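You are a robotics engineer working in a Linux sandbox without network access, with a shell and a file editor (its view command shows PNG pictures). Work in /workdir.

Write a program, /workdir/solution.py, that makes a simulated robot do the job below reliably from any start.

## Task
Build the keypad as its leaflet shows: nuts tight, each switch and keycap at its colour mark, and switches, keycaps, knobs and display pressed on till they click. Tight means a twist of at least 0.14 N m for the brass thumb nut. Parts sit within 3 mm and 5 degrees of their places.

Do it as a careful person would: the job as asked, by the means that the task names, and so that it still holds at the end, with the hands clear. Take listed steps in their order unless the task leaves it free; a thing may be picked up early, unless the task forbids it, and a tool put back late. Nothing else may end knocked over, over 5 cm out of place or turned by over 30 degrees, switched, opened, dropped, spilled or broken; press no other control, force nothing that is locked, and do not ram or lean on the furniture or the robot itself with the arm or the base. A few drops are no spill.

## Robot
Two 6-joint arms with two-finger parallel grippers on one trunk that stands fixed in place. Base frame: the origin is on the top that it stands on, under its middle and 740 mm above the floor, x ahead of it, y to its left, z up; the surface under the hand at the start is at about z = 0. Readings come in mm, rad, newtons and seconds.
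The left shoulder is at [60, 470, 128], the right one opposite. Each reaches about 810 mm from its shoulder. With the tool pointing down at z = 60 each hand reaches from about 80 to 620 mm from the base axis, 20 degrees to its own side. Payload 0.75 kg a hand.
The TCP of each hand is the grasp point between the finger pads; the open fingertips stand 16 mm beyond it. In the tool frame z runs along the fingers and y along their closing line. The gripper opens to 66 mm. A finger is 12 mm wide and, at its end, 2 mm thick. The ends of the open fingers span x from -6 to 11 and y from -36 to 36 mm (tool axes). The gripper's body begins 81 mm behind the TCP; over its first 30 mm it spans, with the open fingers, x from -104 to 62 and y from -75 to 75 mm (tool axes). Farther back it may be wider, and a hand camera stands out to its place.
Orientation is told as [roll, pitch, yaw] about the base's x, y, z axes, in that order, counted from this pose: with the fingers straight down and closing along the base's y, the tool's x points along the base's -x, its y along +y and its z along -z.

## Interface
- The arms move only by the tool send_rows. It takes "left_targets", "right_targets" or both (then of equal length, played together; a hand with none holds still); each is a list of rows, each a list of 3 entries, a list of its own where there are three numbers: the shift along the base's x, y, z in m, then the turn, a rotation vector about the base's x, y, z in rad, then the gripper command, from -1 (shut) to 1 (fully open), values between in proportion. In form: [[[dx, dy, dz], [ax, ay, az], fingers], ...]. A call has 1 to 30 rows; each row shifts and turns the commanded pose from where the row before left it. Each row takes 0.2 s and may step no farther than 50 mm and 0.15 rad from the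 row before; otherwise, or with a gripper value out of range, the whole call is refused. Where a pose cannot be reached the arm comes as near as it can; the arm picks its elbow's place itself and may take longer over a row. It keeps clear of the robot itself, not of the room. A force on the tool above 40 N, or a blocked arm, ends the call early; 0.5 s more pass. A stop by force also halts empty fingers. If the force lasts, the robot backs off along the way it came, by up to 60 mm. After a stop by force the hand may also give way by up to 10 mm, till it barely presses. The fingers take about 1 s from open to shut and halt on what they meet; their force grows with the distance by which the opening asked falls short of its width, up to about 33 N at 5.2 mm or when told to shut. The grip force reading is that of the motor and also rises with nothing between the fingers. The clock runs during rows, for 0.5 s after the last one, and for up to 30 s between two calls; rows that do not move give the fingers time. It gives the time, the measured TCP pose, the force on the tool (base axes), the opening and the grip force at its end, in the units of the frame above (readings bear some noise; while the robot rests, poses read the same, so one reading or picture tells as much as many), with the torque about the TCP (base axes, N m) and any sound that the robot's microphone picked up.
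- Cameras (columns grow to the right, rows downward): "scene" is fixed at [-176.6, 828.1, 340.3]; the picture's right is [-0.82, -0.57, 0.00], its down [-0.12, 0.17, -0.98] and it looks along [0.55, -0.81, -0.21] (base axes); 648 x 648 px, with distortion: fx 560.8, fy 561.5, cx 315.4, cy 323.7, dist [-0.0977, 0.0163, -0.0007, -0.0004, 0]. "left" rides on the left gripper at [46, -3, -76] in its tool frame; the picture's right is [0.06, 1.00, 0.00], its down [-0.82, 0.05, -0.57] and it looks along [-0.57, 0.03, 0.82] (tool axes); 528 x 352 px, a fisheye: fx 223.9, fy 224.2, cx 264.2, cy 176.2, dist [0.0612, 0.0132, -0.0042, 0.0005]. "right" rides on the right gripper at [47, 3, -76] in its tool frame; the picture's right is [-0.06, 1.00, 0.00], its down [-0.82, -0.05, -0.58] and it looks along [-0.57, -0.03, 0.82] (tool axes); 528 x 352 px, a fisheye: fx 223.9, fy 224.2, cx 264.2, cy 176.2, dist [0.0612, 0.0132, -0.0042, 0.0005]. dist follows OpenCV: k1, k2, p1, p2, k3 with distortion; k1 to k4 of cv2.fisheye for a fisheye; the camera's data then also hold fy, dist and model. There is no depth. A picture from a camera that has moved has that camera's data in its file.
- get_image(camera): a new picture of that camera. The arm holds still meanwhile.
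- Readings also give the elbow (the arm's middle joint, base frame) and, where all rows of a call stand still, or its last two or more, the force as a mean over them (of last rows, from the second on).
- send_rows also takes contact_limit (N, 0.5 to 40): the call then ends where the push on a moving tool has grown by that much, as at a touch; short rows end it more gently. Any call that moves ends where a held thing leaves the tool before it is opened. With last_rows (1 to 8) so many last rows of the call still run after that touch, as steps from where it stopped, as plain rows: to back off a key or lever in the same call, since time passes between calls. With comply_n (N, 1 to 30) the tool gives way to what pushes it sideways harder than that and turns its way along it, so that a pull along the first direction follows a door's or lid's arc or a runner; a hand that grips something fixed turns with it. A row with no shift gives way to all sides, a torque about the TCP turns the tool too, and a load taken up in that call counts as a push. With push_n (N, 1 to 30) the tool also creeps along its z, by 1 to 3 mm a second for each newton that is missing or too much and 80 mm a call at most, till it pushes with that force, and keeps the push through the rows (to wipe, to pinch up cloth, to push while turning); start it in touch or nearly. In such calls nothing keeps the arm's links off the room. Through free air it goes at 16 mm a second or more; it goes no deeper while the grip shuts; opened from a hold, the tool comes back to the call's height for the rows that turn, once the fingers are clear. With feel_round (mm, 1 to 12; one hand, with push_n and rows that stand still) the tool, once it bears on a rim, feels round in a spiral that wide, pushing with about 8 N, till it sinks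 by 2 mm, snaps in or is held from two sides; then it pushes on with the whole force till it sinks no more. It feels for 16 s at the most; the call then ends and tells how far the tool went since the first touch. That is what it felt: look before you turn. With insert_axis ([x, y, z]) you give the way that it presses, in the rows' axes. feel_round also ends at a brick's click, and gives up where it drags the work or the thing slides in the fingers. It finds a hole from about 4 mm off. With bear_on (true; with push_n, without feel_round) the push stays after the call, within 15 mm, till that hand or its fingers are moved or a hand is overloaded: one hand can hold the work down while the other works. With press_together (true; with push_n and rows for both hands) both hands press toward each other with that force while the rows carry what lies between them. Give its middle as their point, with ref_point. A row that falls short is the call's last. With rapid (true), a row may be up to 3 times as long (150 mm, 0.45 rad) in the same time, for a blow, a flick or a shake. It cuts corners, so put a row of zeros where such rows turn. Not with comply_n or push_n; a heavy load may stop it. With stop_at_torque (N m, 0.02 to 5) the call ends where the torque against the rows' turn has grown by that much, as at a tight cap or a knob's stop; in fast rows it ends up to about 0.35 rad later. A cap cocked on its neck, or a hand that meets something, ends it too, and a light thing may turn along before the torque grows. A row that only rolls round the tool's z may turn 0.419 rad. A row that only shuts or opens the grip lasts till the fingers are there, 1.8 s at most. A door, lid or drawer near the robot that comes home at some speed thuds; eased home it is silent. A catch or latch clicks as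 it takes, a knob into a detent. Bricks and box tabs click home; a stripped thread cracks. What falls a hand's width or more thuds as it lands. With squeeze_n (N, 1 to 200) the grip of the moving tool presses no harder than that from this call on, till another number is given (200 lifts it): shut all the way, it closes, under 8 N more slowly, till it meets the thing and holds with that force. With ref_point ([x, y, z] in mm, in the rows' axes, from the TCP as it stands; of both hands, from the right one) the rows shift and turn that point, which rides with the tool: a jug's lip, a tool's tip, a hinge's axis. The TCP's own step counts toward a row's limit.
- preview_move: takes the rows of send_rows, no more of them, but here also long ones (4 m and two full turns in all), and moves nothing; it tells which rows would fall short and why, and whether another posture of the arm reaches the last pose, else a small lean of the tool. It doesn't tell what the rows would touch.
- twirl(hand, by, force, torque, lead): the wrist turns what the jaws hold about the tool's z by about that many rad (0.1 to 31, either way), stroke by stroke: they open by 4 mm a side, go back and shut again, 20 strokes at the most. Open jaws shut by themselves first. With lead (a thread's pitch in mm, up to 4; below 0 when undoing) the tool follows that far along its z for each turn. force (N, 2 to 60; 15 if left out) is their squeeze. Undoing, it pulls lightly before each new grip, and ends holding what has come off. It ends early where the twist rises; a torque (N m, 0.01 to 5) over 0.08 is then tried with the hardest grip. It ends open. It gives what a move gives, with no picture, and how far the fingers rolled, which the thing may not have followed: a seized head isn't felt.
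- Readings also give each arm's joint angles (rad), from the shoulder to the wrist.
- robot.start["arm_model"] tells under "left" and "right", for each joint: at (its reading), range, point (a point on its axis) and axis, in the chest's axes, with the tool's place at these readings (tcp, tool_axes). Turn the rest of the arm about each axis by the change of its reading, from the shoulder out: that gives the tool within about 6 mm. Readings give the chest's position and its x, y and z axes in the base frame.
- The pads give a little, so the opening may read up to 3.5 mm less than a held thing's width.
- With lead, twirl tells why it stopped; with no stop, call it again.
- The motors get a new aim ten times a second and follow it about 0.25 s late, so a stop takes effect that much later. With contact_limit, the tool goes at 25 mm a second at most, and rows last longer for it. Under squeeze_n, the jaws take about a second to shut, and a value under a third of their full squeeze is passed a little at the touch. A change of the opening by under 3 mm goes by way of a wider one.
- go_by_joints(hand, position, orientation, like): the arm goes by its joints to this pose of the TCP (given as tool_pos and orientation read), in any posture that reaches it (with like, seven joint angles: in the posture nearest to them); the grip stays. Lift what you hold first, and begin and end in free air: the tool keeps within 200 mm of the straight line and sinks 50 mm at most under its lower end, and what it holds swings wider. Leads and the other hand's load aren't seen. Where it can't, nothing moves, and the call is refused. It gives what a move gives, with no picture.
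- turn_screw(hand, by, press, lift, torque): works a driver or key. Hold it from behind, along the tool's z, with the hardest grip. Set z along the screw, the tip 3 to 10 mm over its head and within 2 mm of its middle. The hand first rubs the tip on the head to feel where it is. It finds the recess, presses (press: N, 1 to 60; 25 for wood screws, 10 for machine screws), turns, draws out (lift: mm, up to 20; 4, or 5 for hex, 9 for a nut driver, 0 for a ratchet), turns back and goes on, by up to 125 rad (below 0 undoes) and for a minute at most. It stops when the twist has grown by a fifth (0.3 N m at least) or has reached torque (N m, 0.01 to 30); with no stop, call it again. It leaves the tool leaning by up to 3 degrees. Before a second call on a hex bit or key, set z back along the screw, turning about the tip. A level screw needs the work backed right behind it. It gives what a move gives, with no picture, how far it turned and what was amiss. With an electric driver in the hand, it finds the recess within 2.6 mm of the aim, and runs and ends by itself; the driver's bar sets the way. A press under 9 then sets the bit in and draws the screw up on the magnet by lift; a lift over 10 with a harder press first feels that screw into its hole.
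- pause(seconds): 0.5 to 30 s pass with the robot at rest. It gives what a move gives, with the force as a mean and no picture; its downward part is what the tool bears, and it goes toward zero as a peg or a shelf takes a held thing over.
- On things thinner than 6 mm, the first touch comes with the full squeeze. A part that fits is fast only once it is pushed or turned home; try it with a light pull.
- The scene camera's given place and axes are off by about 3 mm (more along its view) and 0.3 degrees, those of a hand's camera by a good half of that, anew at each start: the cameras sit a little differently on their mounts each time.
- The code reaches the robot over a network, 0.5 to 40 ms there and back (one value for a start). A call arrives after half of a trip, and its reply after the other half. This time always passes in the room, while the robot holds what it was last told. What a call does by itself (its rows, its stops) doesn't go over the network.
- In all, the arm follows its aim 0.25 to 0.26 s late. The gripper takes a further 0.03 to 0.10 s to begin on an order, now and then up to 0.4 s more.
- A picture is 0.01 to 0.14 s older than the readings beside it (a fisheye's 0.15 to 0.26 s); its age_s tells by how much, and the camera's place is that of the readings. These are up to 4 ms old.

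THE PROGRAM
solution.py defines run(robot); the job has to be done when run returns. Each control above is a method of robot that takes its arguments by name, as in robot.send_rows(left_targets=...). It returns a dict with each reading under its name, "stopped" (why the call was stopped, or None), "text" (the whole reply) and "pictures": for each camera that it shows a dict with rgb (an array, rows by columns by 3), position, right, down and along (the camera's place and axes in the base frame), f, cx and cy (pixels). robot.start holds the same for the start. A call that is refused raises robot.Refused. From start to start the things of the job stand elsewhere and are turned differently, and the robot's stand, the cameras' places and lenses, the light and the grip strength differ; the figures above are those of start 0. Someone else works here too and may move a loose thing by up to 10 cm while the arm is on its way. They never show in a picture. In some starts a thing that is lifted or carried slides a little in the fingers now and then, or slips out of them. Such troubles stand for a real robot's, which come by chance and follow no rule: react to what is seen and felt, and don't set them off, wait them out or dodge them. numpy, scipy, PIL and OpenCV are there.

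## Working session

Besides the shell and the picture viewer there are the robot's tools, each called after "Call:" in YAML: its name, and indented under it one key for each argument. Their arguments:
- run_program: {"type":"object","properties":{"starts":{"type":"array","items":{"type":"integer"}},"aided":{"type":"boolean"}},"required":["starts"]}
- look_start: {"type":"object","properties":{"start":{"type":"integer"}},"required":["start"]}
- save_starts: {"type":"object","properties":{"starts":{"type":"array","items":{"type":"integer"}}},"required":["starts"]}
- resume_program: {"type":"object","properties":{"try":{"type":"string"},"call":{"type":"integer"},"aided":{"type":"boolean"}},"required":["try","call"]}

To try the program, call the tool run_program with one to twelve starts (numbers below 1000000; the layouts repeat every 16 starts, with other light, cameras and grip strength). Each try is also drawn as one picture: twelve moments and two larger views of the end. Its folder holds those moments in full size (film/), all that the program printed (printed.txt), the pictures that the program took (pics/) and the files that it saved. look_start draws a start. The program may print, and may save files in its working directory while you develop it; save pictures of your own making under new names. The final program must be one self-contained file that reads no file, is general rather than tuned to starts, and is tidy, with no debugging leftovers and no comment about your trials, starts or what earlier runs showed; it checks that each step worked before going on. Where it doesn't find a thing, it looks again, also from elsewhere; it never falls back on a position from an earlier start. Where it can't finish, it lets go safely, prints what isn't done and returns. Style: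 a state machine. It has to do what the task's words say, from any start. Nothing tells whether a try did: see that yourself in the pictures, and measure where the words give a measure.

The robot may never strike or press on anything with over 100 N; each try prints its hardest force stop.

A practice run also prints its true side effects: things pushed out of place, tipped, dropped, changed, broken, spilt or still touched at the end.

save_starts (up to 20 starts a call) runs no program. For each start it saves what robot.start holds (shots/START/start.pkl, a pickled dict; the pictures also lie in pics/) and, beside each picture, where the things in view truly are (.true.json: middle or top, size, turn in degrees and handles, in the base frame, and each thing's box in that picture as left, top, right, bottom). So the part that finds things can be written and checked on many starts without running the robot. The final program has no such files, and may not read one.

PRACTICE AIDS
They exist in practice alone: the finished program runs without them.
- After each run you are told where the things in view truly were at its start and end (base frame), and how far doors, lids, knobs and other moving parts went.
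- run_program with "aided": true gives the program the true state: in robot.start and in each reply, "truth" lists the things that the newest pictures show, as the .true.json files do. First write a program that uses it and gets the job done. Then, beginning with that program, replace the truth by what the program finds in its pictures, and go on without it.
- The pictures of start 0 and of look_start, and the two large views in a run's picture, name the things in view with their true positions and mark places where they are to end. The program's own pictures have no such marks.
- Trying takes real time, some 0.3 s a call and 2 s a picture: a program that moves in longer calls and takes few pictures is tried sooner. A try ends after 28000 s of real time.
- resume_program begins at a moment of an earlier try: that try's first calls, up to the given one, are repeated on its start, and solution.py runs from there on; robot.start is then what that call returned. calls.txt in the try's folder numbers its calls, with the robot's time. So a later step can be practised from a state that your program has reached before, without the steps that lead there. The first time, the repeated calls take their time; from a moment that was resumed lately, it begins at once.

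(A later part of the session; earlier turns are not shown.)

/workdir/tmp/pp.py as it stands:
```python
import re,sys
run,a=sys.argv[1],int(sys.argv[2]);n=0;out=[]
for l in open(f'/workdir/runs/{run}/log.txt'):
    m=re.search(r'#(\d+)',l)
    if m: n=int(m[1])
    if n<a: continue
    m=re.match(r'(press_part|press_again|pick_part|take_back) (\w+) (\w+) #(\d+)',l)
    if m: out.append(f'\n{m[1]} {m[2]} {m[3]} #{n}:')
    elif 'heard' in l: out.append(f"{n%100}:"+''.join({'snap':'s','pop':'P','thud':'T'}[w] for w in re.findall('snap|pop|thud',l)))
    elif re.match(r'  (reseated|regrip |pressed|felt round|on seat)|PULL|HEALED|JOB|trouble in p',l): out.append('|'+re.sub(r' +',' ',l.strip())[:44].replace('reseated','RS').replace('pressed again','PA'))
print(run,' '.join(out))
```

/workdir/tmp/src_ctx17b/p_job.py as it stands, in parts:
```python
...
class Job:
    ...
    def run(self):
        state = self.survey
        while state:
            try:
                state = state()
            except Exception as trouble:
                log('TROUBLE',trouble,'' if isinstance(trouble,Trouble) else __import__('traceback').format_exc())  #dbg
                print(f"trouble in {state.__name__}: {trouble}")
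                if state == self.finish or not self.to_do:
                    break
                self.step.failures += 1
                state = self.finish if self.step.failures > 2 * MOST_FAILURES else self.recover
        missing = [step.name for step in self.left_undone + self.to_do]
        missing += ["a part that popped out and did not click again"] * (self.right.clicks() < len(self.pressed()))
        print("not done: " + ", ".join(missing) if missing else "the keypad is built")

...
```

Call:
run_program:
  starts: [160,161,162,163,165,166,169,170,171,173,174,175]
  aided: false

```text
start 160: the program ran to its end; ended at 2647 s after 1311 calls; force stops 0; side effects: none; picture: runs/035_start160/film.png
truly, at the start (base frame, mm): keypad case middle [257.0, 10.0, 20.0], turned -90.0 degrees; keypad circuit board middle [464.0, 153.0, 17.0], turned 87.0 degrees; damper frame middle [329.0, 290.0, 22.0], turned -90.0 degrees; switch plate middle [392.0, 290.0, 21.0], turned -90.0 degrees; brass thumb nut middle [365.0, -165.0, 15.0], turned -90.0 degrees; brass thumb nut middle [365.0, -217.0, 15.0], turned -90.0 degrees; red key switch middle [136.0, -331.0, 7.0], turned -86.0 degrees; brown key switch middle [165.0, -148.0, 7.0], turned -1.0 degrees; blue key switch middle [208.0, -363.0, 15.0], turned -7.0 degrees; white key switch middle [222.0, -270.0, 15.0], turned -177.0 degrees; green key switch middle [253.0, -343.0, 15.0], turned -90.0 degrees; yellow key switch middle [124.0, -172.0, 7.0], turned -45.0 degrees; red keycap middle [284.0, -199.0, 13.0], turned 176.0 degrees; brown keycap middle [296.0, -340.0, 13.0], turned -124.0 degrees; blue keycap middle [307.0, -250.0, 13.0], turned -90.0 degrees; white keycap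 middle [323.0, -445.0, 5.0], turned 9.0 degrees
truly, at the end (base frame, mm): keypad case middle [313.0, -24.0, 20.0], turned -30.0 degrees; keypad circuit board middle [313.0, -25.0, 29.0], turned -30.0 degrees; damper frame middle [306.0, -37.0, 23.0], turned -30.0 degrees; switch plate middle [306.0, -38.0, 26.0], turned -30.0 degrees; brass thumb nut middle [240.0, 1.0, 33.0], turned 160.0 degrees; brass thumb nut middle [372.0, -74.0, 33.0], turned -24.0 degrees; brown key switch middle [281.0, -23.0, 29.0], turned -30.0 degrees; yellow key switch middle [347.0, -61.0, 29.0], turned -119.0 degrees; red keycap middle [264.0, -14.0, 38.0], turned -30.0 degrees; brown keycap middle [281.0, -23.0, 38.0], turned -30.0 degrees; blue keycap middle [298.0, -33.0, 38.0], turned 60.0 degrees; white keycap middle [314.0, -42.0, 38.0], turned -119.0 degrees; green keycap middle [331.0, -51.0, 38.0], turned -119.0 degrees; yellow keycap middle [347.0, -61.0, 38.0], turned -120.0 degrees; encoder knob middle [229.0, 39.0, 36.0], turned 61.0 degrees; encoder knob middle [410.0, -64.0, 36.0], turned 127.0 degrees

start 161: the program ran to its end; ended at 3036 s after 1548 calls; force stops 0; side effects: none; picture: runs/035_start161/film.png
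truly, at the start (base frame, mm): keypad case middle [347.0, -48.0, 20.0], turned -7.0 degrees; keypad circuit board middle [250.0, 273.0, 29.0], turned -90.0 degrees; damper frame middle [331.0, 273.0, 22.0], turned -90.0 degrees; switch plate middle [394.0, 273.0, 21.0], turned -90.0 degrees; brass thumb nut middle [432.0, -207.0, 15.0], turned 145.0 degrees; brass thumb nut middle [388.0, -248.0, 15.0], turned 25.0 degrees; red key switch middle [276.0, -328.0, 15.0], turned 142.0 degrees; brown key switch middle [237.0, -167.0, 15.0], turned 10.0 degrees; blue key switch middle [96.0, -301.0, 7.0], turned -165.0 degrees; white key switch middle [215.0, -279.0, 15.0], turned -101.0 degrees; green key switch middle [99.0, -360.0, 7.0], turned 45.0 degrees; yellow key switch middle [207.0, -200.0, 15.0], turned -48.0 degrees; red keycap middle [323.0, -228.0, 13.0], turned 2.0 degrees; brown keycap middle [309.0, -364.0, 13.0], turned -90.0 degrees; blue keycap middle [309.0, -267.0, 13.0], turned -90.0 degrees; white keycap middle [355.0, -489.0, 5.0], turned 80.0 degrees
truly, at the end (base frame, mm): keypad case middle [314.0, -23.0, 20.0], turned -29.0 degrees; keypad circuit board middle [313.0, -24.0, 29.0], turned -29.0 degrees; damper frame middle [307.0, -35.0, 23.0], turned -29.0 degrees; switch plate middle [306.0, -36.0, 26.0], turned -29.0 degrees; brass thumb nut middle [373.0, -73.0, 33.0], turned 152.0 degrees; brass thumb nut middle [240.0, 1.0, 33.0], turned -75.0 degrees; red key switch middle [265.0, -13.0, 29.0], turned -119.0 degrees; brown key switch middle [282.0, -22.0, 29.0], turned 151.0 degrees; blue key switch middle [298.0, -31.0, 29.0], turned -119.0 degrees; white key switch middle [315.0, -40.0, 29.0], turned 151.0 degrees; green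 key switch middle [332.0, -50.0, 29.0], turned 61.0 degrees; yellow key switch middle [348.0, -59.0, 29.0], turned -119.0 degrees; red keycap middle [265.0, -13.0, 38.0], turned 151.0 degrees; brown keycap middle [282.0, -22.0, 38.0], turned 61.0 degrees; blue keycap middle [298.0, -31.0, 38.0], turned 60.0 degrees; white keycap middle [315.0, -40.0, 38.0], turned -29.0 degrees

start 162: the program ran to its end; ended at 2525 s after 1250 calls; force stops 0; side effects: none; picture: runs/035_start162/film.png
truly, at the start (base frame, mm): keypad case middle [275.0, 1.0, 20.0], turned -88.0 degrees; keypad circuit board middle [256.0, 281.0, 29.0], turned -88.0 degrees; damper frame middle [337.0, 284.0, 22.0], turned -88.0 degrees; switch plate middle [401.0, 286.0, 21.0], turned -88.0 degrees; brass thumb nut middle [405.0, -168.0, 15.0], turned 97.0 degrees; brass thumb nut middle [391.0, -222.0, 15.0], turned -88.0 degrees; red key switch middle [229.0, -314.0, 15.0], turned 103.0 degrees; brown key switch middle [176.0, -125.0, 7.0], turned 34.0 degrees; blue key switch middle [41.0, -315.0, 7.0], turned -144.0 degrees; white key switch middle [87.0, -187.0, 7.0], turned -8.0 degrees; green key switch middle [284.0, -352.0, 15.0], turned -88.0 degrees; yellow key switch middle [198.0, -198.0, 7.0], turned 116.0 degrees; red keycap middle [320.0, -170.0, 13.0], turned -101.0 degrees; brown keycap middle [338.0, -354.0, 13.0], turned -88.0 degrees; blue keycap middle [301.0, -269.0, 13.0], turned -39.0 degrees; white keycap middle [215.0, -483.0, 5.0], turned -72.0 degrees
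truly, at the end (base frame, mm): keypad case middle [321.0, -21.0, 20.0], turned -33.0 degrees; keypad circuit board middle [320.0, -21.0, 29.0], turned -33.0 degrees; switch plate middle [312.0, -33.0, 26.0], turned -33.0 degrees; brass thumb nut middle [377.0, -74.0, 33.0], turned 169.0 degrees; brass thumb nut middle [249.0, 8.0, 33.0], turned 158.0 degrees; brown key switch middle [288.0, -17.0, 29.0], turned 147.0 degrees; red keycap middle [272.0, -7.0, 38.0], turned -32.0 degrees; brown keycap middle [288.0, -17.0, 38.0], turned 147.0 degrees; blue keycap middle [304.0, -28.0, 38.0], turned 57.0 degrees; white keycap middle [320.0, -38.0, 38.0], turned -33.0 degrees; green keycap middle [336.0, -48.0, 38.0], turned 57.0 degrees; yellow keycap middle [352.0, -59.0, 38.0], turned -123.0 degrees; encoder knob middle [415.0, -66.0, 36.0], turned 68.0 degrees; encoder knob middle [240.0, 47.0, 36.0], turned -97.0 degrees; display module middle [328.0, -8.0, 26.0], turned -33.0 degrees; red trackball ball middle [298.0, 534.0, 24.0], turned -3.0 degrees

start 163: the program ran to its end; ended at 2278 s after 1174 calls; force stops 0; side effects: none; picture: runs/035_start163/film.png
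truly, at the start (base frame, mm): keypad case middle [427.0, 59.0, 20.0], turned -77.0 degrees; keypad circuit board middle [248.0, 290.0, 29.0], turned -90.0 degrees; damper frame middle [329.0, 290.0, 22.0], turned -90.0 degrees; switch plate middle [393.0, 290.0, 21.0], turned -90.0 degrees; brass thumb nut middle [388.0, -111.0, 15.0], turned 173.0 degrees; brass thumb nut middle [431.0, -200.0, 15.0], turned 64.0 degrees; red key switch middle [267.0, -272.0, 15.0], turned -69.0 degrees; brown key switch middle [234.0, -145.0, 15.0], turned -156.0 degrees; blue key switch middle [253.0, -390.0, 15.0], turned -90.0 degrees; white key switch middle [220.0, -242.0, 15.0], turned -159.0 degrees; green key switch middle [186.0, -335.0, 15.0], turned 176.0 degrees; yellow key switch middle [245.0, -190.0, 15.0], turned 17.0 degrees; red keycap middle [307.0, -201.0, 13.0], turned -90.0 degrees; brown keycap middle [331.0, -355.0, 13.0], turned -91.0 degrees; blue keycap middle [307.0, -250.0, 13.0], turned -90.0 degrees; white keycap middle [287.0, -424.0, 11.0], turned 165.0 degrees
truly, at the end (base frame, mm): keypad case middle [314.0, -16.0, 20.0], turned -28.0 degrees; keypad circuit board middle [313.0, -17.0, 29.0], turned -28.0 degrees; damper frame middle [307.0, -29.0, 23.0], turned -28.0 degrees; switch plate middle [307.0, -29.0, 26.0], turned -28.0 degrees; brass thumb nut middle [240.0, 7.0, 33.0], turned 71.0 degrees; brass thumb nut middle [374.0, -65.0, 33.0], turned 138.0 degrees; red key switch middle [265.0, -6.0, 29.0], turned 62.0 degrees; brown key switch middle [282.0, -15.0, 29.0], turned -28.0 degrees; blue key switch middle [298.0, -24.0, 29.0], turned 62.0 degrees; white key switch middle [315.0, -33.0, 29.0], turned 152.0 degrees; green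 key switch middle [332.0, -42.0, 29.0], turned 152.0 degrees; yellow key switch middle [349.0, -51.0, 29.0], turned -28.0 degrees; red keycap middle [265.0, -6.0, 38.0], turned 62.0 degrees; brown keycap middle [282.0, -15.0, 38.0], turned 62.0 degrees; blue keycap middle [298.0, -24.0, 38.0], turned 62.0 degrees; white keycap middle [315.0, -33.0, 38.0], turned 62.0 degrees

start 165: the program ran to its end; ended at 2319 s after 1142 calls; force stops 0; side effects: none; picture: runs/035_start165/film.png
truly, at the start (base frame, mm): keypad case middle [231.0, -15.0, 20.0], turned 152.0 degrees; keypad circuit board middle [198.0, 290.0, 29.0], turned -90.0 degrees; damper frame middle [279.0, 290.0, 22.0], turned -90.0 degrees; switch plate middle [342.0, 290.0, 21.0], turned -90.0 degrees; brass thumb nut middle [360.0, -168.0, 15.0], turned -109.0 degrees; brass thumb nut middle [411.0, -218.0, 15.0], turned -177.0 degrees; red key switch middle [203.0, -296.0, 15.0], turned -90.0 degrees; brown key switch middle [203.0, -155.0, 15.0], turned -90.0 degrees; blue key switch middle [221.0, -399.0, 15.0], turned 47.0 degrees; white key switch middle [180.0, -265.0, 15.0], turned 8.0 degrees; green key switch middle [195.0, -350.0, 15.0], turned 177.0 degrees; yellow key switch middle [238.0, -185.0, 15.0], turned -106.0 degrees; red keycap middle [298.0, -181.0, 13.0], turned 71.0 degrees; brown keycap middle [257.0, -347.0, 13.0], turned -90.0 degrees; blue keycap middle [257.0, -250.0, 13.0], turned -90.0 degrees; white keycap middle [285.0, -430.0, 9.0], turned -57.0 degrees
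truly, at the end (base frame, mm): keypad case middle [279.0, -20.0, 20.0], turned 137.0 degrees; keypad circuit board middle [280.0, -18.0, 29.0], turned 137.0 degrees; switch plate middle [289.0, -9.0, 26.0], turned 137.0 degrees; brass thumb nut middle [345.0, -61.0, 33.0], turned -52.0 degrees; brass thumb nut middle [234.0, 42.0, 33.0], turned 51.0 degrees; brown key switch middle [309.0, -29.0, 29.0], turned -133.0 degrees; yellow key switch middle [254.0, 23.0, 29.0], turned -43.0 degrees; red keycap middle [323.0, -42.0, 38.0], turned -133.0 degrees; brown keycap middle [309.0, -29.0, 38.0], turned -133.0 degrees; blue keycap middle [295.0, -16.0, 38.0], turned -132.0 degrees; white keycap middle [281.0, -3.0, 38.0], turned 137.0 degrees; green keycap middle [267.0, 10.0, 38.0], turned 47.0 degrees; yellow keycap middle [254.0, 23.0, 38.0], turned 47.0 degrees; encoder knob middle [195.0, 43.0, 36.0], turned -111.0 degrees; encoder knob middle [346.0, -99.0, 36.0], turned 171.0 degrees; display module middle [269.0, -30.0, 27.0], turned 137.0 degrees

start 166: the program ran to its end; ended at 2591 s after 1279 calls; force stops 0; side effects: none; picture: runs/035_start166/film.png
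truly, at the start (base frame, mm): keypad case middle [363.0, 10.0, 20.0], turned 3.0 degrees; keypad circuit board middle [457.0, 195.0, 17.0], turned -90.0 degrees; damper frame middle [329.0, 290.0, 22.0], turned -90.0 degrees; switch plate middle [392.0, 290.0, 21.0], turned -90.0 degrees; brass thumb nut middle [440.0, -109.0, 15.0], turned 88.0 degrees; brass thumb nut middle [366.0, -204.0, 15.0], turned -141.0 degrees; red key switch middle [242.0, -296.0, 15.0], turned -124.0 degrees; brown key switch middle [281.0, -137.0, 15.0], turned -156.0 degrees; blue key switch middle [236.0, -447.0, 7.0], turned 67.0 degrees; white key switch middle [278.0, -254.0, 15.0], turned -30.0 degrees; green key switch middle [253.0, -343.0, 15.0], turned -90.0 degrees; yellow key switch middle [253.0, -202.0, 15.0], turned -90.0 degrees; red keycap middle [307.0, -201.0, 13.0], turned -90.0 degrees; brown keycap middle [307.0, -347.0, 13.0], turned -90.0 degrees; blue keycap middle [339.0, -275.0, 13.0], turned 108.0 degrees; white keycap middle [307.0, -395.0, 13.0], turned -90.0 degrees
truly, at the end (base frame, mm): keypad case middle [306.0, 0.0, 20.0], turned -27.0 degrees; keypad circuit board middle [305.0, -1.0, 29.0], turned -28.0 degrees; damper frame middle [299.0, -13.0, 23.0], turned -28.0 degrees; switch plate middle [299.0, -14.0, 26.0], turned -28.0 degrees; brass thumb nut middle [366.0, -48.0, 33.0], turned 106.0 degrees; brass thumb nut middle [232.0, 22.0, 33.0], turned 117.0 degrees; red key switch middle [257.0, 9.0, 29.0], turned 62.0 degrees; brown key switch middle [274.0, 0.0, 29.0], turned -27.0 degrees; blue key switch middle [290.0, -9.0, 29.0], turned -118.0 degrees; white key switch middle [307.0, -18.0, 29.0], turned -117.0 degrees; green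 key switch middle [324.0, -27.0, 29.0], turned -118.0 degrees; yellow key switch middle [341.0, -35.0, 29.0], turned -117.0 degrees; red keycap middle [257.0, 9.0, 38.0], turned 62.0 degrees; brown keycap middle [274.0, 0.0, 38.0], turned 62.0 degrees; blue keycap middle [290.0, -9.0, 38.0], turned -28.0 degrees; white keycap middle [307.0, -18.0, 38.0], turned -118.0 degrees

start 169: the program ran to its end; ended at 2024 s after 1036 calls; force stops 0; side effects: none; picture: runs/035_start169/film.png
truly, at the start (base frame, mm): keypad case middle [276.0, 50.0, 19.0], turned -178.0 degrees; keypad circuit board middle [261.0, 281.0, 29.0], turned -90.0 degrees; damper frame middle [342.0, 280.0, 22.0], turned -90.0 degrees; switch plate middle [406.0, 280.0, 21.0], turned -90.0 degrees; brass thumb nut middle [426.0, -167.0, 15.0], turned -129.0 degrees; brass thumb nut middle [433.0, -245.0, 15.0], turned 22.0 degrees; red key switch middle [262.0, -288.0, 15.0], turned 32.0 degrees; brown key switch middle [234.0, -162.0, 15.0], turned 7.0 degrees; blue key switch middle [210.0, -421.0, 15.0], turned 7.0 degrees; white key switch middle [219.0, -271.0, 15.0], turned -134.0 degrees; green key switch middle [250.0, -339.0, 15.0], turned -128.0 degrees; yellow key switch middle [281.0, -211.0, 15.0], turned 93.0 degrees; red keycap middle [330.0, -214.0, 13.0], turned 156.0 degrees; brown keycap middle [316.0, -357.0, 13.0], turned -90.0 degrees; blue keycap middle [316.0, -260.0, 13.0], turned -90.0 degrees; white keycap middle [402.0, -521.0, 5.0], turned 120.0 degrees
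truly, at the end (base frame, mm): keypad case middle [320.0, -6.0, 20.0], turned 142.0 degrees; keypad circuit board middle [321.0, -5.0, 29.0], turned 142.0 degrees; damper frame middle [329.0, 5.0, 23.0], turned 142.0 degrees; switch plate middle [329.0, 6.0, 26.0], turned 142.0 degrees; brass thumb nut middle [389.0, -41.0, 33.0], turned -126.0 degrees; brass thumb nut middle [269.0, 52.0, 33.0], turned -158.0 degrees; red key switch middle [366.0, -24.0, 29.0], turned -38.0 degrees; brown key switch middle [351.0, -12.0, 29.0], turned -38.0 degrees; blue key switch middle [336.0, 0.0, 29.0], turned -38.0 degrees; white key switch middle [321.0, 11.0, 29.0], turned -37.0 degrees; green key switch middle [306.0, 23.0, 29.0], turned -38.0 degrees; yellow key switch middle [291.0, 35.0, 29.0], turned -128.0 degrees; red keycap middle [366.0, -24.0, 38.0], turned 52.0 degrees; brown keycap middle [351.0, -12.0, 38.0], turned -128.0 degrees; blue keycap middle [336.0, 0.0, 38.0], turned -128.0 degrees; white keycap middle [321.0, 11.0, 38.0], turned 143.0 degrees

start 170: the program ran to its end; ended at 2315 s after 1188 calls; force stops 0; side effects: none; picture: runs/035_start170/film.png
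truly, at the start (base frame, mm): keypad case middle [287.0, 45.0, 20.0], turned -8.0 degrees; keypad circuit board middle [240.0, 290.0, 29.0], turned -90.0 degrees; damper frame middle [321.0, 290.0, 22.0], turned -90.0 degrees; switch plate middle [385.0, 290.0, 21.0], turned -90.0 degrees; brass thumb nut middle [367.0, -104.0, 15.0], turned 89.0 degrees; brass thumb nut middle [419.0, -201.0, 15.0], turned 9.0 degrees; red key switch middle [242.0, -296.0, 15.0], turned -90.0 degrees; brown key switch middle [223.0, -135.0, 15.0], turned 22.0 degrees; blue key switch middle [218.0, -374.0, 15.0], turned 115.0 degrees; white key switch middle [242.0, -249.0, 15.0], turned -90.0 degrees; green key switch middle [242.0, -343.0, 15.0], turned -90.0 degrees; yellow key switch middle [243.0, -202.0, 15.0], turned -90.0 degrees; red keycap middle [329.0, -196.0, 13.0], turned -38.0 degrees; brown keycap middle [282.0, -348.0, 13.0], turned 91.0 degrees; blue keycap middle [315.0, -237.0, 13.0], turned 91.0 degrees; white keycap middle [310.0, -384.0, 13.0], turned 18.0 degrees
truly, at the end (base frame, mm): keypad case middle [302.0, -29.0, 20.0], turned -23.0 degrees; keypad circuit board middle [301.0, -30.0, 29.0], turned -23.0 degrees; damper frame middle [296.0, -43.0, 23.0], turned -23.0 degrees; switch plate middle [296.0, -43.0, 26.0], turned -23.0 degrees; brass thumb nut middle [226.0, -13.0, 33.0], turned -4.0 degrees; brass thumb nut middle [366.0, -72.0, 33.0], turned 77.0 degrees; white key switch middle [305.0, -46.0, 29.0], turned -113.0 degrees; yellow key switch middle [340.0, -61.0, 29.0], turned -113.0 degrees; red keycap middle [252.0, -23.0, 38.0], turned 67.0 degrees; brown keycap middle [270.0, -31.0, 38.0], turned -113.0 degrees; blue keycap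 middle [287.0, -38.0, 38.0], turned -113.0 degrees; white keycap middle [305.0, -46.0, 38.0], turned -23.0 degrees; green keycap middle [322.0, -53.0, 38.0], turned 67.0 degrees; yellow keycap middle [340.0, -61.0, 38.0], turned -113.0 degrees; encoder knob middle [211.0, 24.0, 36.0], turned 121.0 degrees; encoder knob middle [403.0, -58.0, 36.0], turned -133.0 degrees

start 171: the program ran to its end; ended at 2251 s after 1197 calls; force stops 0; side effects: none; picture: runs/035_start171/film.png
truly, at the start (base frame, mm): keypad case middle [402.0, -40.0, 20.0], turned -150.0 degrees; keypad circuit board middle [266.0, 287.0, 29.0], turned -90.0 degrees; damper frame middle [347.0, 287.0, 22.0], turned -90.0 degrees; switch plate middle [410.0, 287.0, 21.0], turned -90.0 degrees; brass thumb nut middle [384.0, -168.0, 15.0], turned -90.0 degrees; brass thumb nut middle [377.0, -229.0, 15.0], turned 76.0 degrees; red key switch middle [273.0, -299.0, 15.0], turned -90.0 degrees; blue key switch middle [175.0, -382.0, 7.0], turned -3.0 degrees; white key switch middle [166.0, -185.0, 7.0], turned -78.0 degrees; green key switch middle [36.0, -263.0, 7.0], turned -17.0 degrees; red keycap middle [327.0, -204.0, 13.0], turned -90.0 degrees; brown keycap middle [307.0, -347.0, 13.0], turned 43.0 degrees; blue keycap middle [327.0, -253.0, 13.0], turned -90.0 degrees; white keycap middle [327.0, -398.0, 13.0], turned -90.0 degrees; green keycap middle [326.0, -156.0, 13.0], turned -90.0 degrees; yellow keycap middle [327.0, -301.0, 13.0], turned -90.0 degrees
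truly, at the end (base frame, mm): keypad case middle [322.0, -10.0, 20.0], turned 151.0 degrees; keypad circuit board middle [323.0, -8.0, 29.0], turned 151.0 degrees; damper frame middle [329.0, 3.0, 23.0], turned 151.0 degrees; switch plate middle [329.0, 3.0, 26.0], turned 151.0 degrees; brass thumb nut middle [396.0, -33.0, 33.0], turned -31.0 degrees; brass thumb nut middle [263.0, 40.0, 33.0], turned -38.0 degrees; red key switch middle [371.0, -20.0, 29.0], turned -119.0 degrees; brown key switch middle [354.0, -11.0, 29.0], turned -119.0 degrees; blue key switch middle [338.0, -2.0, 29.0], turned -29.0 degrees; white key switch middle [321.0, 7.0, 29.0], turned 61.0 degrees; green key switch middle [304.0, 16.0, 29.0], turned 62.0 degrees; yellow key switch middle [287.0, 26.0, 29.0], turned 151.0 degrees; red keycap middle [371.0, -20.0, 38.0], turned 151.0 degrees; brown keycap middle [354.0, -11.0, 38.0], turned -29.0 degrees; blue keycap middle [338.0, -2.0, 38.0], turned -119.0 degrees; white keycap middle [321.0, 7.0, 38.0], turned 61.0 degrees

start 173: the program ran to its end; ended at 2531 s after 1290 calls; force stops 0; side effects: none; picture: runs/035_start173/film.png
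truly, at the start (base frame, mm): keypad case middle [204.0, -45.0, 19.0], turned -180.0 degrees; keypad circuit board middle [248.0, 290.0, 29.0], turned -90.0 degrees; damper frame middle [329.0, 290.0, 22.0], turned -90.0 degrees; switch plate middle [392.0, 290.0, 21.0], turned -90.0 degrees; brass thumb nut middle [356.0, -130.0, 15.0], turned 153.0 degrees; brass thumb nut middle [365.0, -217.0, 15.0], turned -90.0 degrees; red key switch middle [169.0, -303.0, 8.0], turned 102.0 degrees; brown key switch middle [261.0, -134.0, 15.0], turned 170.0 degrees; blue key switch middle [148.0, -361.0, 7.0], turned -178.0 degrees; white key switch middle [232.0, -248.0, 15.0], turned 27.0 degrees; green key switch middle [228.0, -371.0, 15.0], turned 144.0 degrees; yellow key switch middle [186.0, -179.0, 15.0], turned 111.0 degrees; red keycap middle [307.0, -201.0, 13.0], turned -90.0 degrees; brown keycap middle [283.0, -332.0, 13.0], turned 89.0 degrees; blue keycap middle [307.0, -250.0, 13.0], turned -90.0 degrees; white keycap middle [205.0, -470.0, 5.0], turned -64.0 degrees
truly, at the end (base frame, mm): keypad case middle [315.0, -1.0, 20.0], turned 156.0 degrees; keypad circuit board middle [315.0, 0.0, 29.0], turned 156.0 degrees; damper frame middle [321.0, 13.0, 23.0], turned 156.0 degrees; switch plate middle [321.0, 13.0, 26.0], turned 156.0 degrees; brass thumb nut middle [251.0, 43.0, 33.0], turned 71.0 degrees; brass thumb nut middle [391.0, -18.0, 33.0], turned -12.0 degrees; brown key switch middle [347.0, 2.0, 29.0], turned 66.0 degrees; yellow key switch middle [277.0, 32.0, 29.0], turned -113.0 degrees; red keycap middle [364.0, -6.0, 38.0], turned -114.0 degrees; brown keycap middle [347.0, 2.0, 38.0], turned 66.0 degrees; green keycap middle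 [294.0, 24.0, 38.0], turned 67.0 degrees; encoder knob middle [214.0, 29.0, 36.0], turned -95.0 degrees; encoder knob middle [405.0, -54.0, 36.0], turned -169.0 degrees; red trackball ball middle [221.0, 535.0, 24.0], turned -20.0 degrees; small white dish middle [221.0, 535.0, 10.0], turned -20.0 degrees; mailer leaflet middle [639.0, 440.0, 133.0], turned -90.0 degrees

start 174: the program ran to its end; ended at 3527 s after 1632 calls; force stops 0; side effects: none; picture: runs/035_start174/film.png
truly, at the start (base frame, mm): keypad case middle [282.0, -21.0, 19.0], turned 172.0 degrees; keypad circuit board middle [151.0, 175.0, 9.0], turned -90.0 degrees; damper frame middle [329.0, 290.0, 22.0], turned -90.0 degrees; switch plate middle [392.0, 290.0, 21.0], turned -90.0 degrees; brass thumb nut middle [400.0, -176.0, 15.0], turned -178.0 degrees; brass thumb nut middle [365.0, -217.0, 15.0], turned -90.0 degrees; red key switch middle [256.0, -278.0, 15.0], turned 14.0 degrees; brown key switch middle [168.0, -155.0, 8.0], turned 125.0 degrees; blue key switch middle [268.0, -383.0, 15.0], turned -50.0 degrees; white key switch middle [223.0, -249.0, 15.0], turned 19.0 degrees; green key switch middle [122.0, -358.0, 7.0], turned 54.0 degrees; yellow key switch middle [177.0, -215.0, 7.0], turned 161.0 degrees; red keycap middle [327.0, -187.0, 13.0], turned -2.0 degrees; brown keycap middle [307.0, -347.0, 13.0], turned -90.0 degrees; blue keycap middle [307.0, -250.0, 13.0], turned -90.0 degrees; white keycap middle [333.0, -381.0, 13.0], turned -114.0 degrees
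truly, at the end (base frame, mm): keypad case middle [332.0, 13.0, 20.0], turned 149.0 degrees; keypad circuit board middle [333.0, 14.0, 29.0], turned 149.0 degrees; damper frame middle [340.0, 25.0, 23.0], turned 149.0 degrees; switch plate middle [340.0, 25.0, 26.0], turned 149.0 degrees; brass thumb nut middle [274.0, 64.0, 33.0], turned -142.0 degrees; brass thumb nut middle [405.0, -13.0, 33.0], turned -62.0 degrees; brown key switch middle [364.0, 10.0, 29.0], turned 59.0 degrees; yellow key switch middle [299.0, 49.0, 31.0], turned -121.0 degrees; red keycap middle [381.0, 0.0, 38.0], turned -31.0 degrees; brown keycap middle [364.0, 10.0, 38.0], turned 149.0 degrees; blue keycap middle [348.0, 20.0, 38.0], turned -121.0 degrees; white keycap middle [332.0, 30.0, 38.0], turned -31.0 degrees; green keycap middle [315.0, 39.0, 38.0], turned 59.0 degrees; yellow keycap middle [299.0, 49.0, 39.0], turned 149.0 degrees; encoder knob middle [394.0, -314.0, 16.0], turned -172.0 degrees; encoder knob middle [383.0, -361.0, 16.0], turned 56.0 degrees

start 175: the program ran to its end; ended at 2580 s after 1325 calls; force stops 0; side effects: none; picture: runs/035_start175/film.png
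truly, at the start (base frame, mm): keypad case middle [393.0, 55.0, 19.0], turned 7.0 degrees; keypad circuit board middle [236.0, 290.0, 29.0], turned -90.0 degrees; damper frame middle [317.0, 290.0, 22.0], turned -90.0 degrees; switch plate middle [381.0, 291.0, 21.0], turned -90.0 degrees; brass thumb nut middle [423.0, -119.0, 15.0], turned -171.0 degrees; brass thumb nut middle [452.0, -205.0, 15.0], turned 156.0 degrees; red key switch middle [242.0, -296.0, 15.0], turned -90.0 degrees; brown key switch middle [242.0, -155.0, 15.0], turned -90.0 degrees; blue key switch middle [203.0, -411.0, 15.0], turned -69.0 degrees; white key switch middle [227.0, -260.0, 15.0], turned 91.0 degrees; green key switch middle [206.0, -346.0, 15.0], turned -121.0 degrees; yellow key switch middle [242.0, -202.0, 15.0], turned -90.0 degrees; red keycap middle [335.0, -229.0, 13.0], turned -13.0 degrees; brown keycap middle [297.0, -347.0, 13.0], turned -90.0 degrees; blue keycap middle [296.0, -250.0, 13.0], turned -90.0 degrees; white keycap middle [271.0, -410.0, 13.0], turned -83.0 degrees
truly, at the end (base frame, mm): keypad case middle [324.0, -17.0, 20.0], turned -29.0 degrees; keypad circuit board middle [322.0, -18.0, 29.0], turned -29.0 degrees; damper frame middle [317.0, -31.0, 23.0], turned -30.0 degrees; switch plate middle [316.0, -30.0, 26.0], turned -30.0 degrees; brass thumb nut middle [383.0, -68.0, 33.0], turned -34.0 degrees; brass thumb nut middle [250.0, 7.0, 33.0], turned -101.0 degrees; red key switch middle [275.0, -6.0, 29.0], turned 61.0 degrees; brown key switch middle [291.0, -16.0, 29.0], turned 60.0 degrees; blue key switch middle [308.0, -25.0, 29.0], turned 60.0 degrees; white key switch middle [324.0, -35.0, 29.0], turned 60.0 degrees; green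 key switch middle [341.0, -44.0, 29.0], turned 151.0 degrees; yellow key switch middle [357.0, -54.0, 29.0], turned 151.0 degrees; red keycap middle [275.0, -6.0, 38.0], turned 60.0 degrees; brown keycap middle [291.0, -16.0, 38.0], turned 60.0 degrees; blue keycap middle [308.0, -25.0, 38.0], turned 60.0 degrees; white keycap middle [324.0, -35.0, 38.0], turned 150.0 degrees
```

```bash
cd /workdir; for r in runs/035_start*; do echo "== $r: $(tail -2 $r/log.txt | tr '\n' ' ') snaps $(grep -o snap $r/log.txt | wc -l) pops $(grep heard $r/log.txt | grep -o pop | wc -l)"; grep "^trouble in" $r/log.txt | sed -E 's/trouble in //; s/the (right|left) arm was stopped on its way: (stopped in row [0-9]+ .(right|left) hand.: )?//; s/; the comm.*//' | cut -c1-90 | uniq -c | tr '\n' ';' | sed 's/  */ /g'; echo; done; grep -c Traceback runs/035*/log.txt | tr '\n' ' '
```

```text
== runs/035_start160: the keypad is built END t=2647  snaps 15 pops 0
 1 set_part_down: the held thing left the tool; 1 check_hold: the held thing left the tool; 2 align_part: the held thing left the tool; 1 pick_part: the yellow cap is no longer in the hand;
== runs/035_start161: the keypad is built END t=3036  snaps 15 pops 0
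 2 tighten_nut: the nut is not tight yet; 1 pick_part: the green switch is no longer in the hand; 2 check_hold: the held thing left the tool; 3 align_part: the held thing left the tool;
== runs/035_start162: the keypad is built END t=2525  snaps 15 pops 0
 2 check_hold: the held thing left the tool; 1 press_part: the brown cap did not go in; 2 check_hold: the held thing left the tool; 1 align_part: the held thing left the tool;
== runs/035_start163: the keypad is built END t=2278  snaps 15 pops 0
 1 find_part: the brass nut is not where it had been; 1 check_hold: the held thing left the tool; 1 align_part: the held thing left the tool;
== runs/035_start165: the keypad is built END t=2319  snaps 15 pops 0
 1 lay_board: the held thing left the tool; 1 align_part: the held thing left the tool; 1 pick_part: the white switch is no longer in the hand; 1 check_hold: the held thing left the tool; 1 find_part: the green switch is not where it had been; 1 align_part: the held thing left the tool;
== runs/035_start166: the keypad is built END t=2591  snaps 15 pops 0
 1 lay_board: the held thing left the tool; 1 lay_board: the damper did not go over the studs; 1 align_part: the held thing left the tool; 1 set_part_down: the held thing left the tool; 1 align_part: the held thing left the tool; 1 find_part: the red switch is not where it had been; 1 align_part: the held thing left the tool;
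== runs/035_start169: the keypad is built END t=2024  snaps 15 pops 0
 1 find_part: the green switch is not where it had been;
== runs/035_start170: the keypad is built END t=2315  snaps 18 pops 3
 1 tighten_nut: the nut is not tight yet; 1 pick_part: the brown switch is no longer in the hand; 1 set_part_down: the held thing left the tool; 1 find_part: the purple display had to be searched for anew;
== runs/035_start171: the keypad is built END t=2251  snaps 19 pops 4
 1 check_hold: the held thing left the tool;
== runs/035_start173: the keypad is built END t=2531  snaps 17 pops 2
 1 take_back: the brass nut is not home; 1 check_hold: the held thing left the tool; 1 press_part: the grey knob did not go in;
== runs/035_start174: not done: yellow cap, purple display, grey knob, grey knob END t=3527  snaps 16 pops 5
 1 find_part: the yellow cap is not where it had been; 1 lay_board: the switch plate did not go over the studs; 1 check_part: the case was not where it had been; 1 align_part: the held thing left the tool; 1 check_hold: the held thing left the tool; 1 set_part_down: the held thing left the tool; 1 pick_part: the yellow switch is no longer in the hand; 1 align_part: the held thing left the tool; 1 set_part_down: the held thing left the tool; 1 align_part: the held thing left the tool; 1 pick_part: the fingers missed the yellow switch; 1 set_part_down: the held thing left the tool; 2 align_part: the held thing left the tool;
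== runs/035_start175: the keypad is built END t=2580  snaps 16 pops 1
 1 align_part: the held thing left the tool;
runs/035_start160/log.txt:0 runs/035_start161/log.txt:0 runs/035_start162/log.txt:0 runs/035_start163/log.txt:0 runs/035_start165/log.txt:0 runs/035_start166/log.txt:0 runs/035_start169/log.txt:0 runs/035_start170/log.txt:0 runs/035_start171/log.txt:0 runs/035_start173/log.txt:0 runs/035_start174/log.txt:0 runs/035_start175/log.txt:0 
```

```bash
cd /workdir; python3 tmp/pp.py 035_start174 900 | cut -c1-260; ls runs/035_start160/film
```

```text
035_start174 
pick_part yellow switch #900: 
pick_part yellow switch #928: 
pick_part yellow switch #957: |trouble in pick_part: the yellow switch is n 
pick_part yellow switch #977: 91:T 
pick_part yellow switch #1004: 
pick_part yellow switch #1032: 
pick_part yellow switch #1068: |trouble in pick_part: the fingers missed the 
pick_part yellow switch #1086: 
pick_part yellow switch #1114: 
pick_part yellow switch #1143: 
press_part yellow switch #1161: 68:s |pressed [1] [0.1 0.1 1.6] 
pick_part red cap #1174: 
press_part red cap #1193: 4:s |pressed [1] [ 1. -0.3 2.8] 
pick_part brown cap #1210: 
press_part brown cap #1228: 38:s |pressed [1] [ 0.4 -0.3 2. ] 
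pick_part blue cap #1244: 65:P 
press_part blue cap #1269: 73:s 77:s |pressed [1, 1] [ 0.3 -0.1 2.2] 
pick_part white cap #1283: 
press_part white cap #1303: 14:s |pressed [1] [ 0.1 -0.3 1.8] 
pick_part green cap #1320: 
press_part green cap #1340: 51:s |pressed [1] [ 0.1 -0.4 2.1] 53:P |on seat 1.00 [0.6 0.5] green 
press_again green cap #1357: |regrip 16.5 -1 |PA -1 83:P 86:ss |RS 0.4 [-1, 1, 1] 16.7 0 
pick_part yellow cap #1392: 
pick_part yellow cap #1419: 
pick_part yellow cap #1451: 67:P |on seat 1.07 [0.6 0.5] yellow 
press_again yellow switch #1487: |regrip 14.2 -1 |PA -1 |RS -0.2 [] 14.3 -1 |on seat 1.07 [ 0.6 -0. ] yellow 
press_again yellow switch #1522: |regrip 14.3 -1 35:s |PA 0 
pick_part yellow cap #1544: 
pick_part yellow cap #1569: 
pick_part yellow cap #1596: 
press_part yellow cap #1614: 24:s |pressed [1] [ 0. -0.2 2.4] 25:P
00_0s.png
01_58s.png
02_146s.png
03_240s.png
04_380s.png
05_590s.png
06_896s.png
07_1105s.png
08_1379s.png
09_1699s.png
10_2204s.png
11_2647s.png
```

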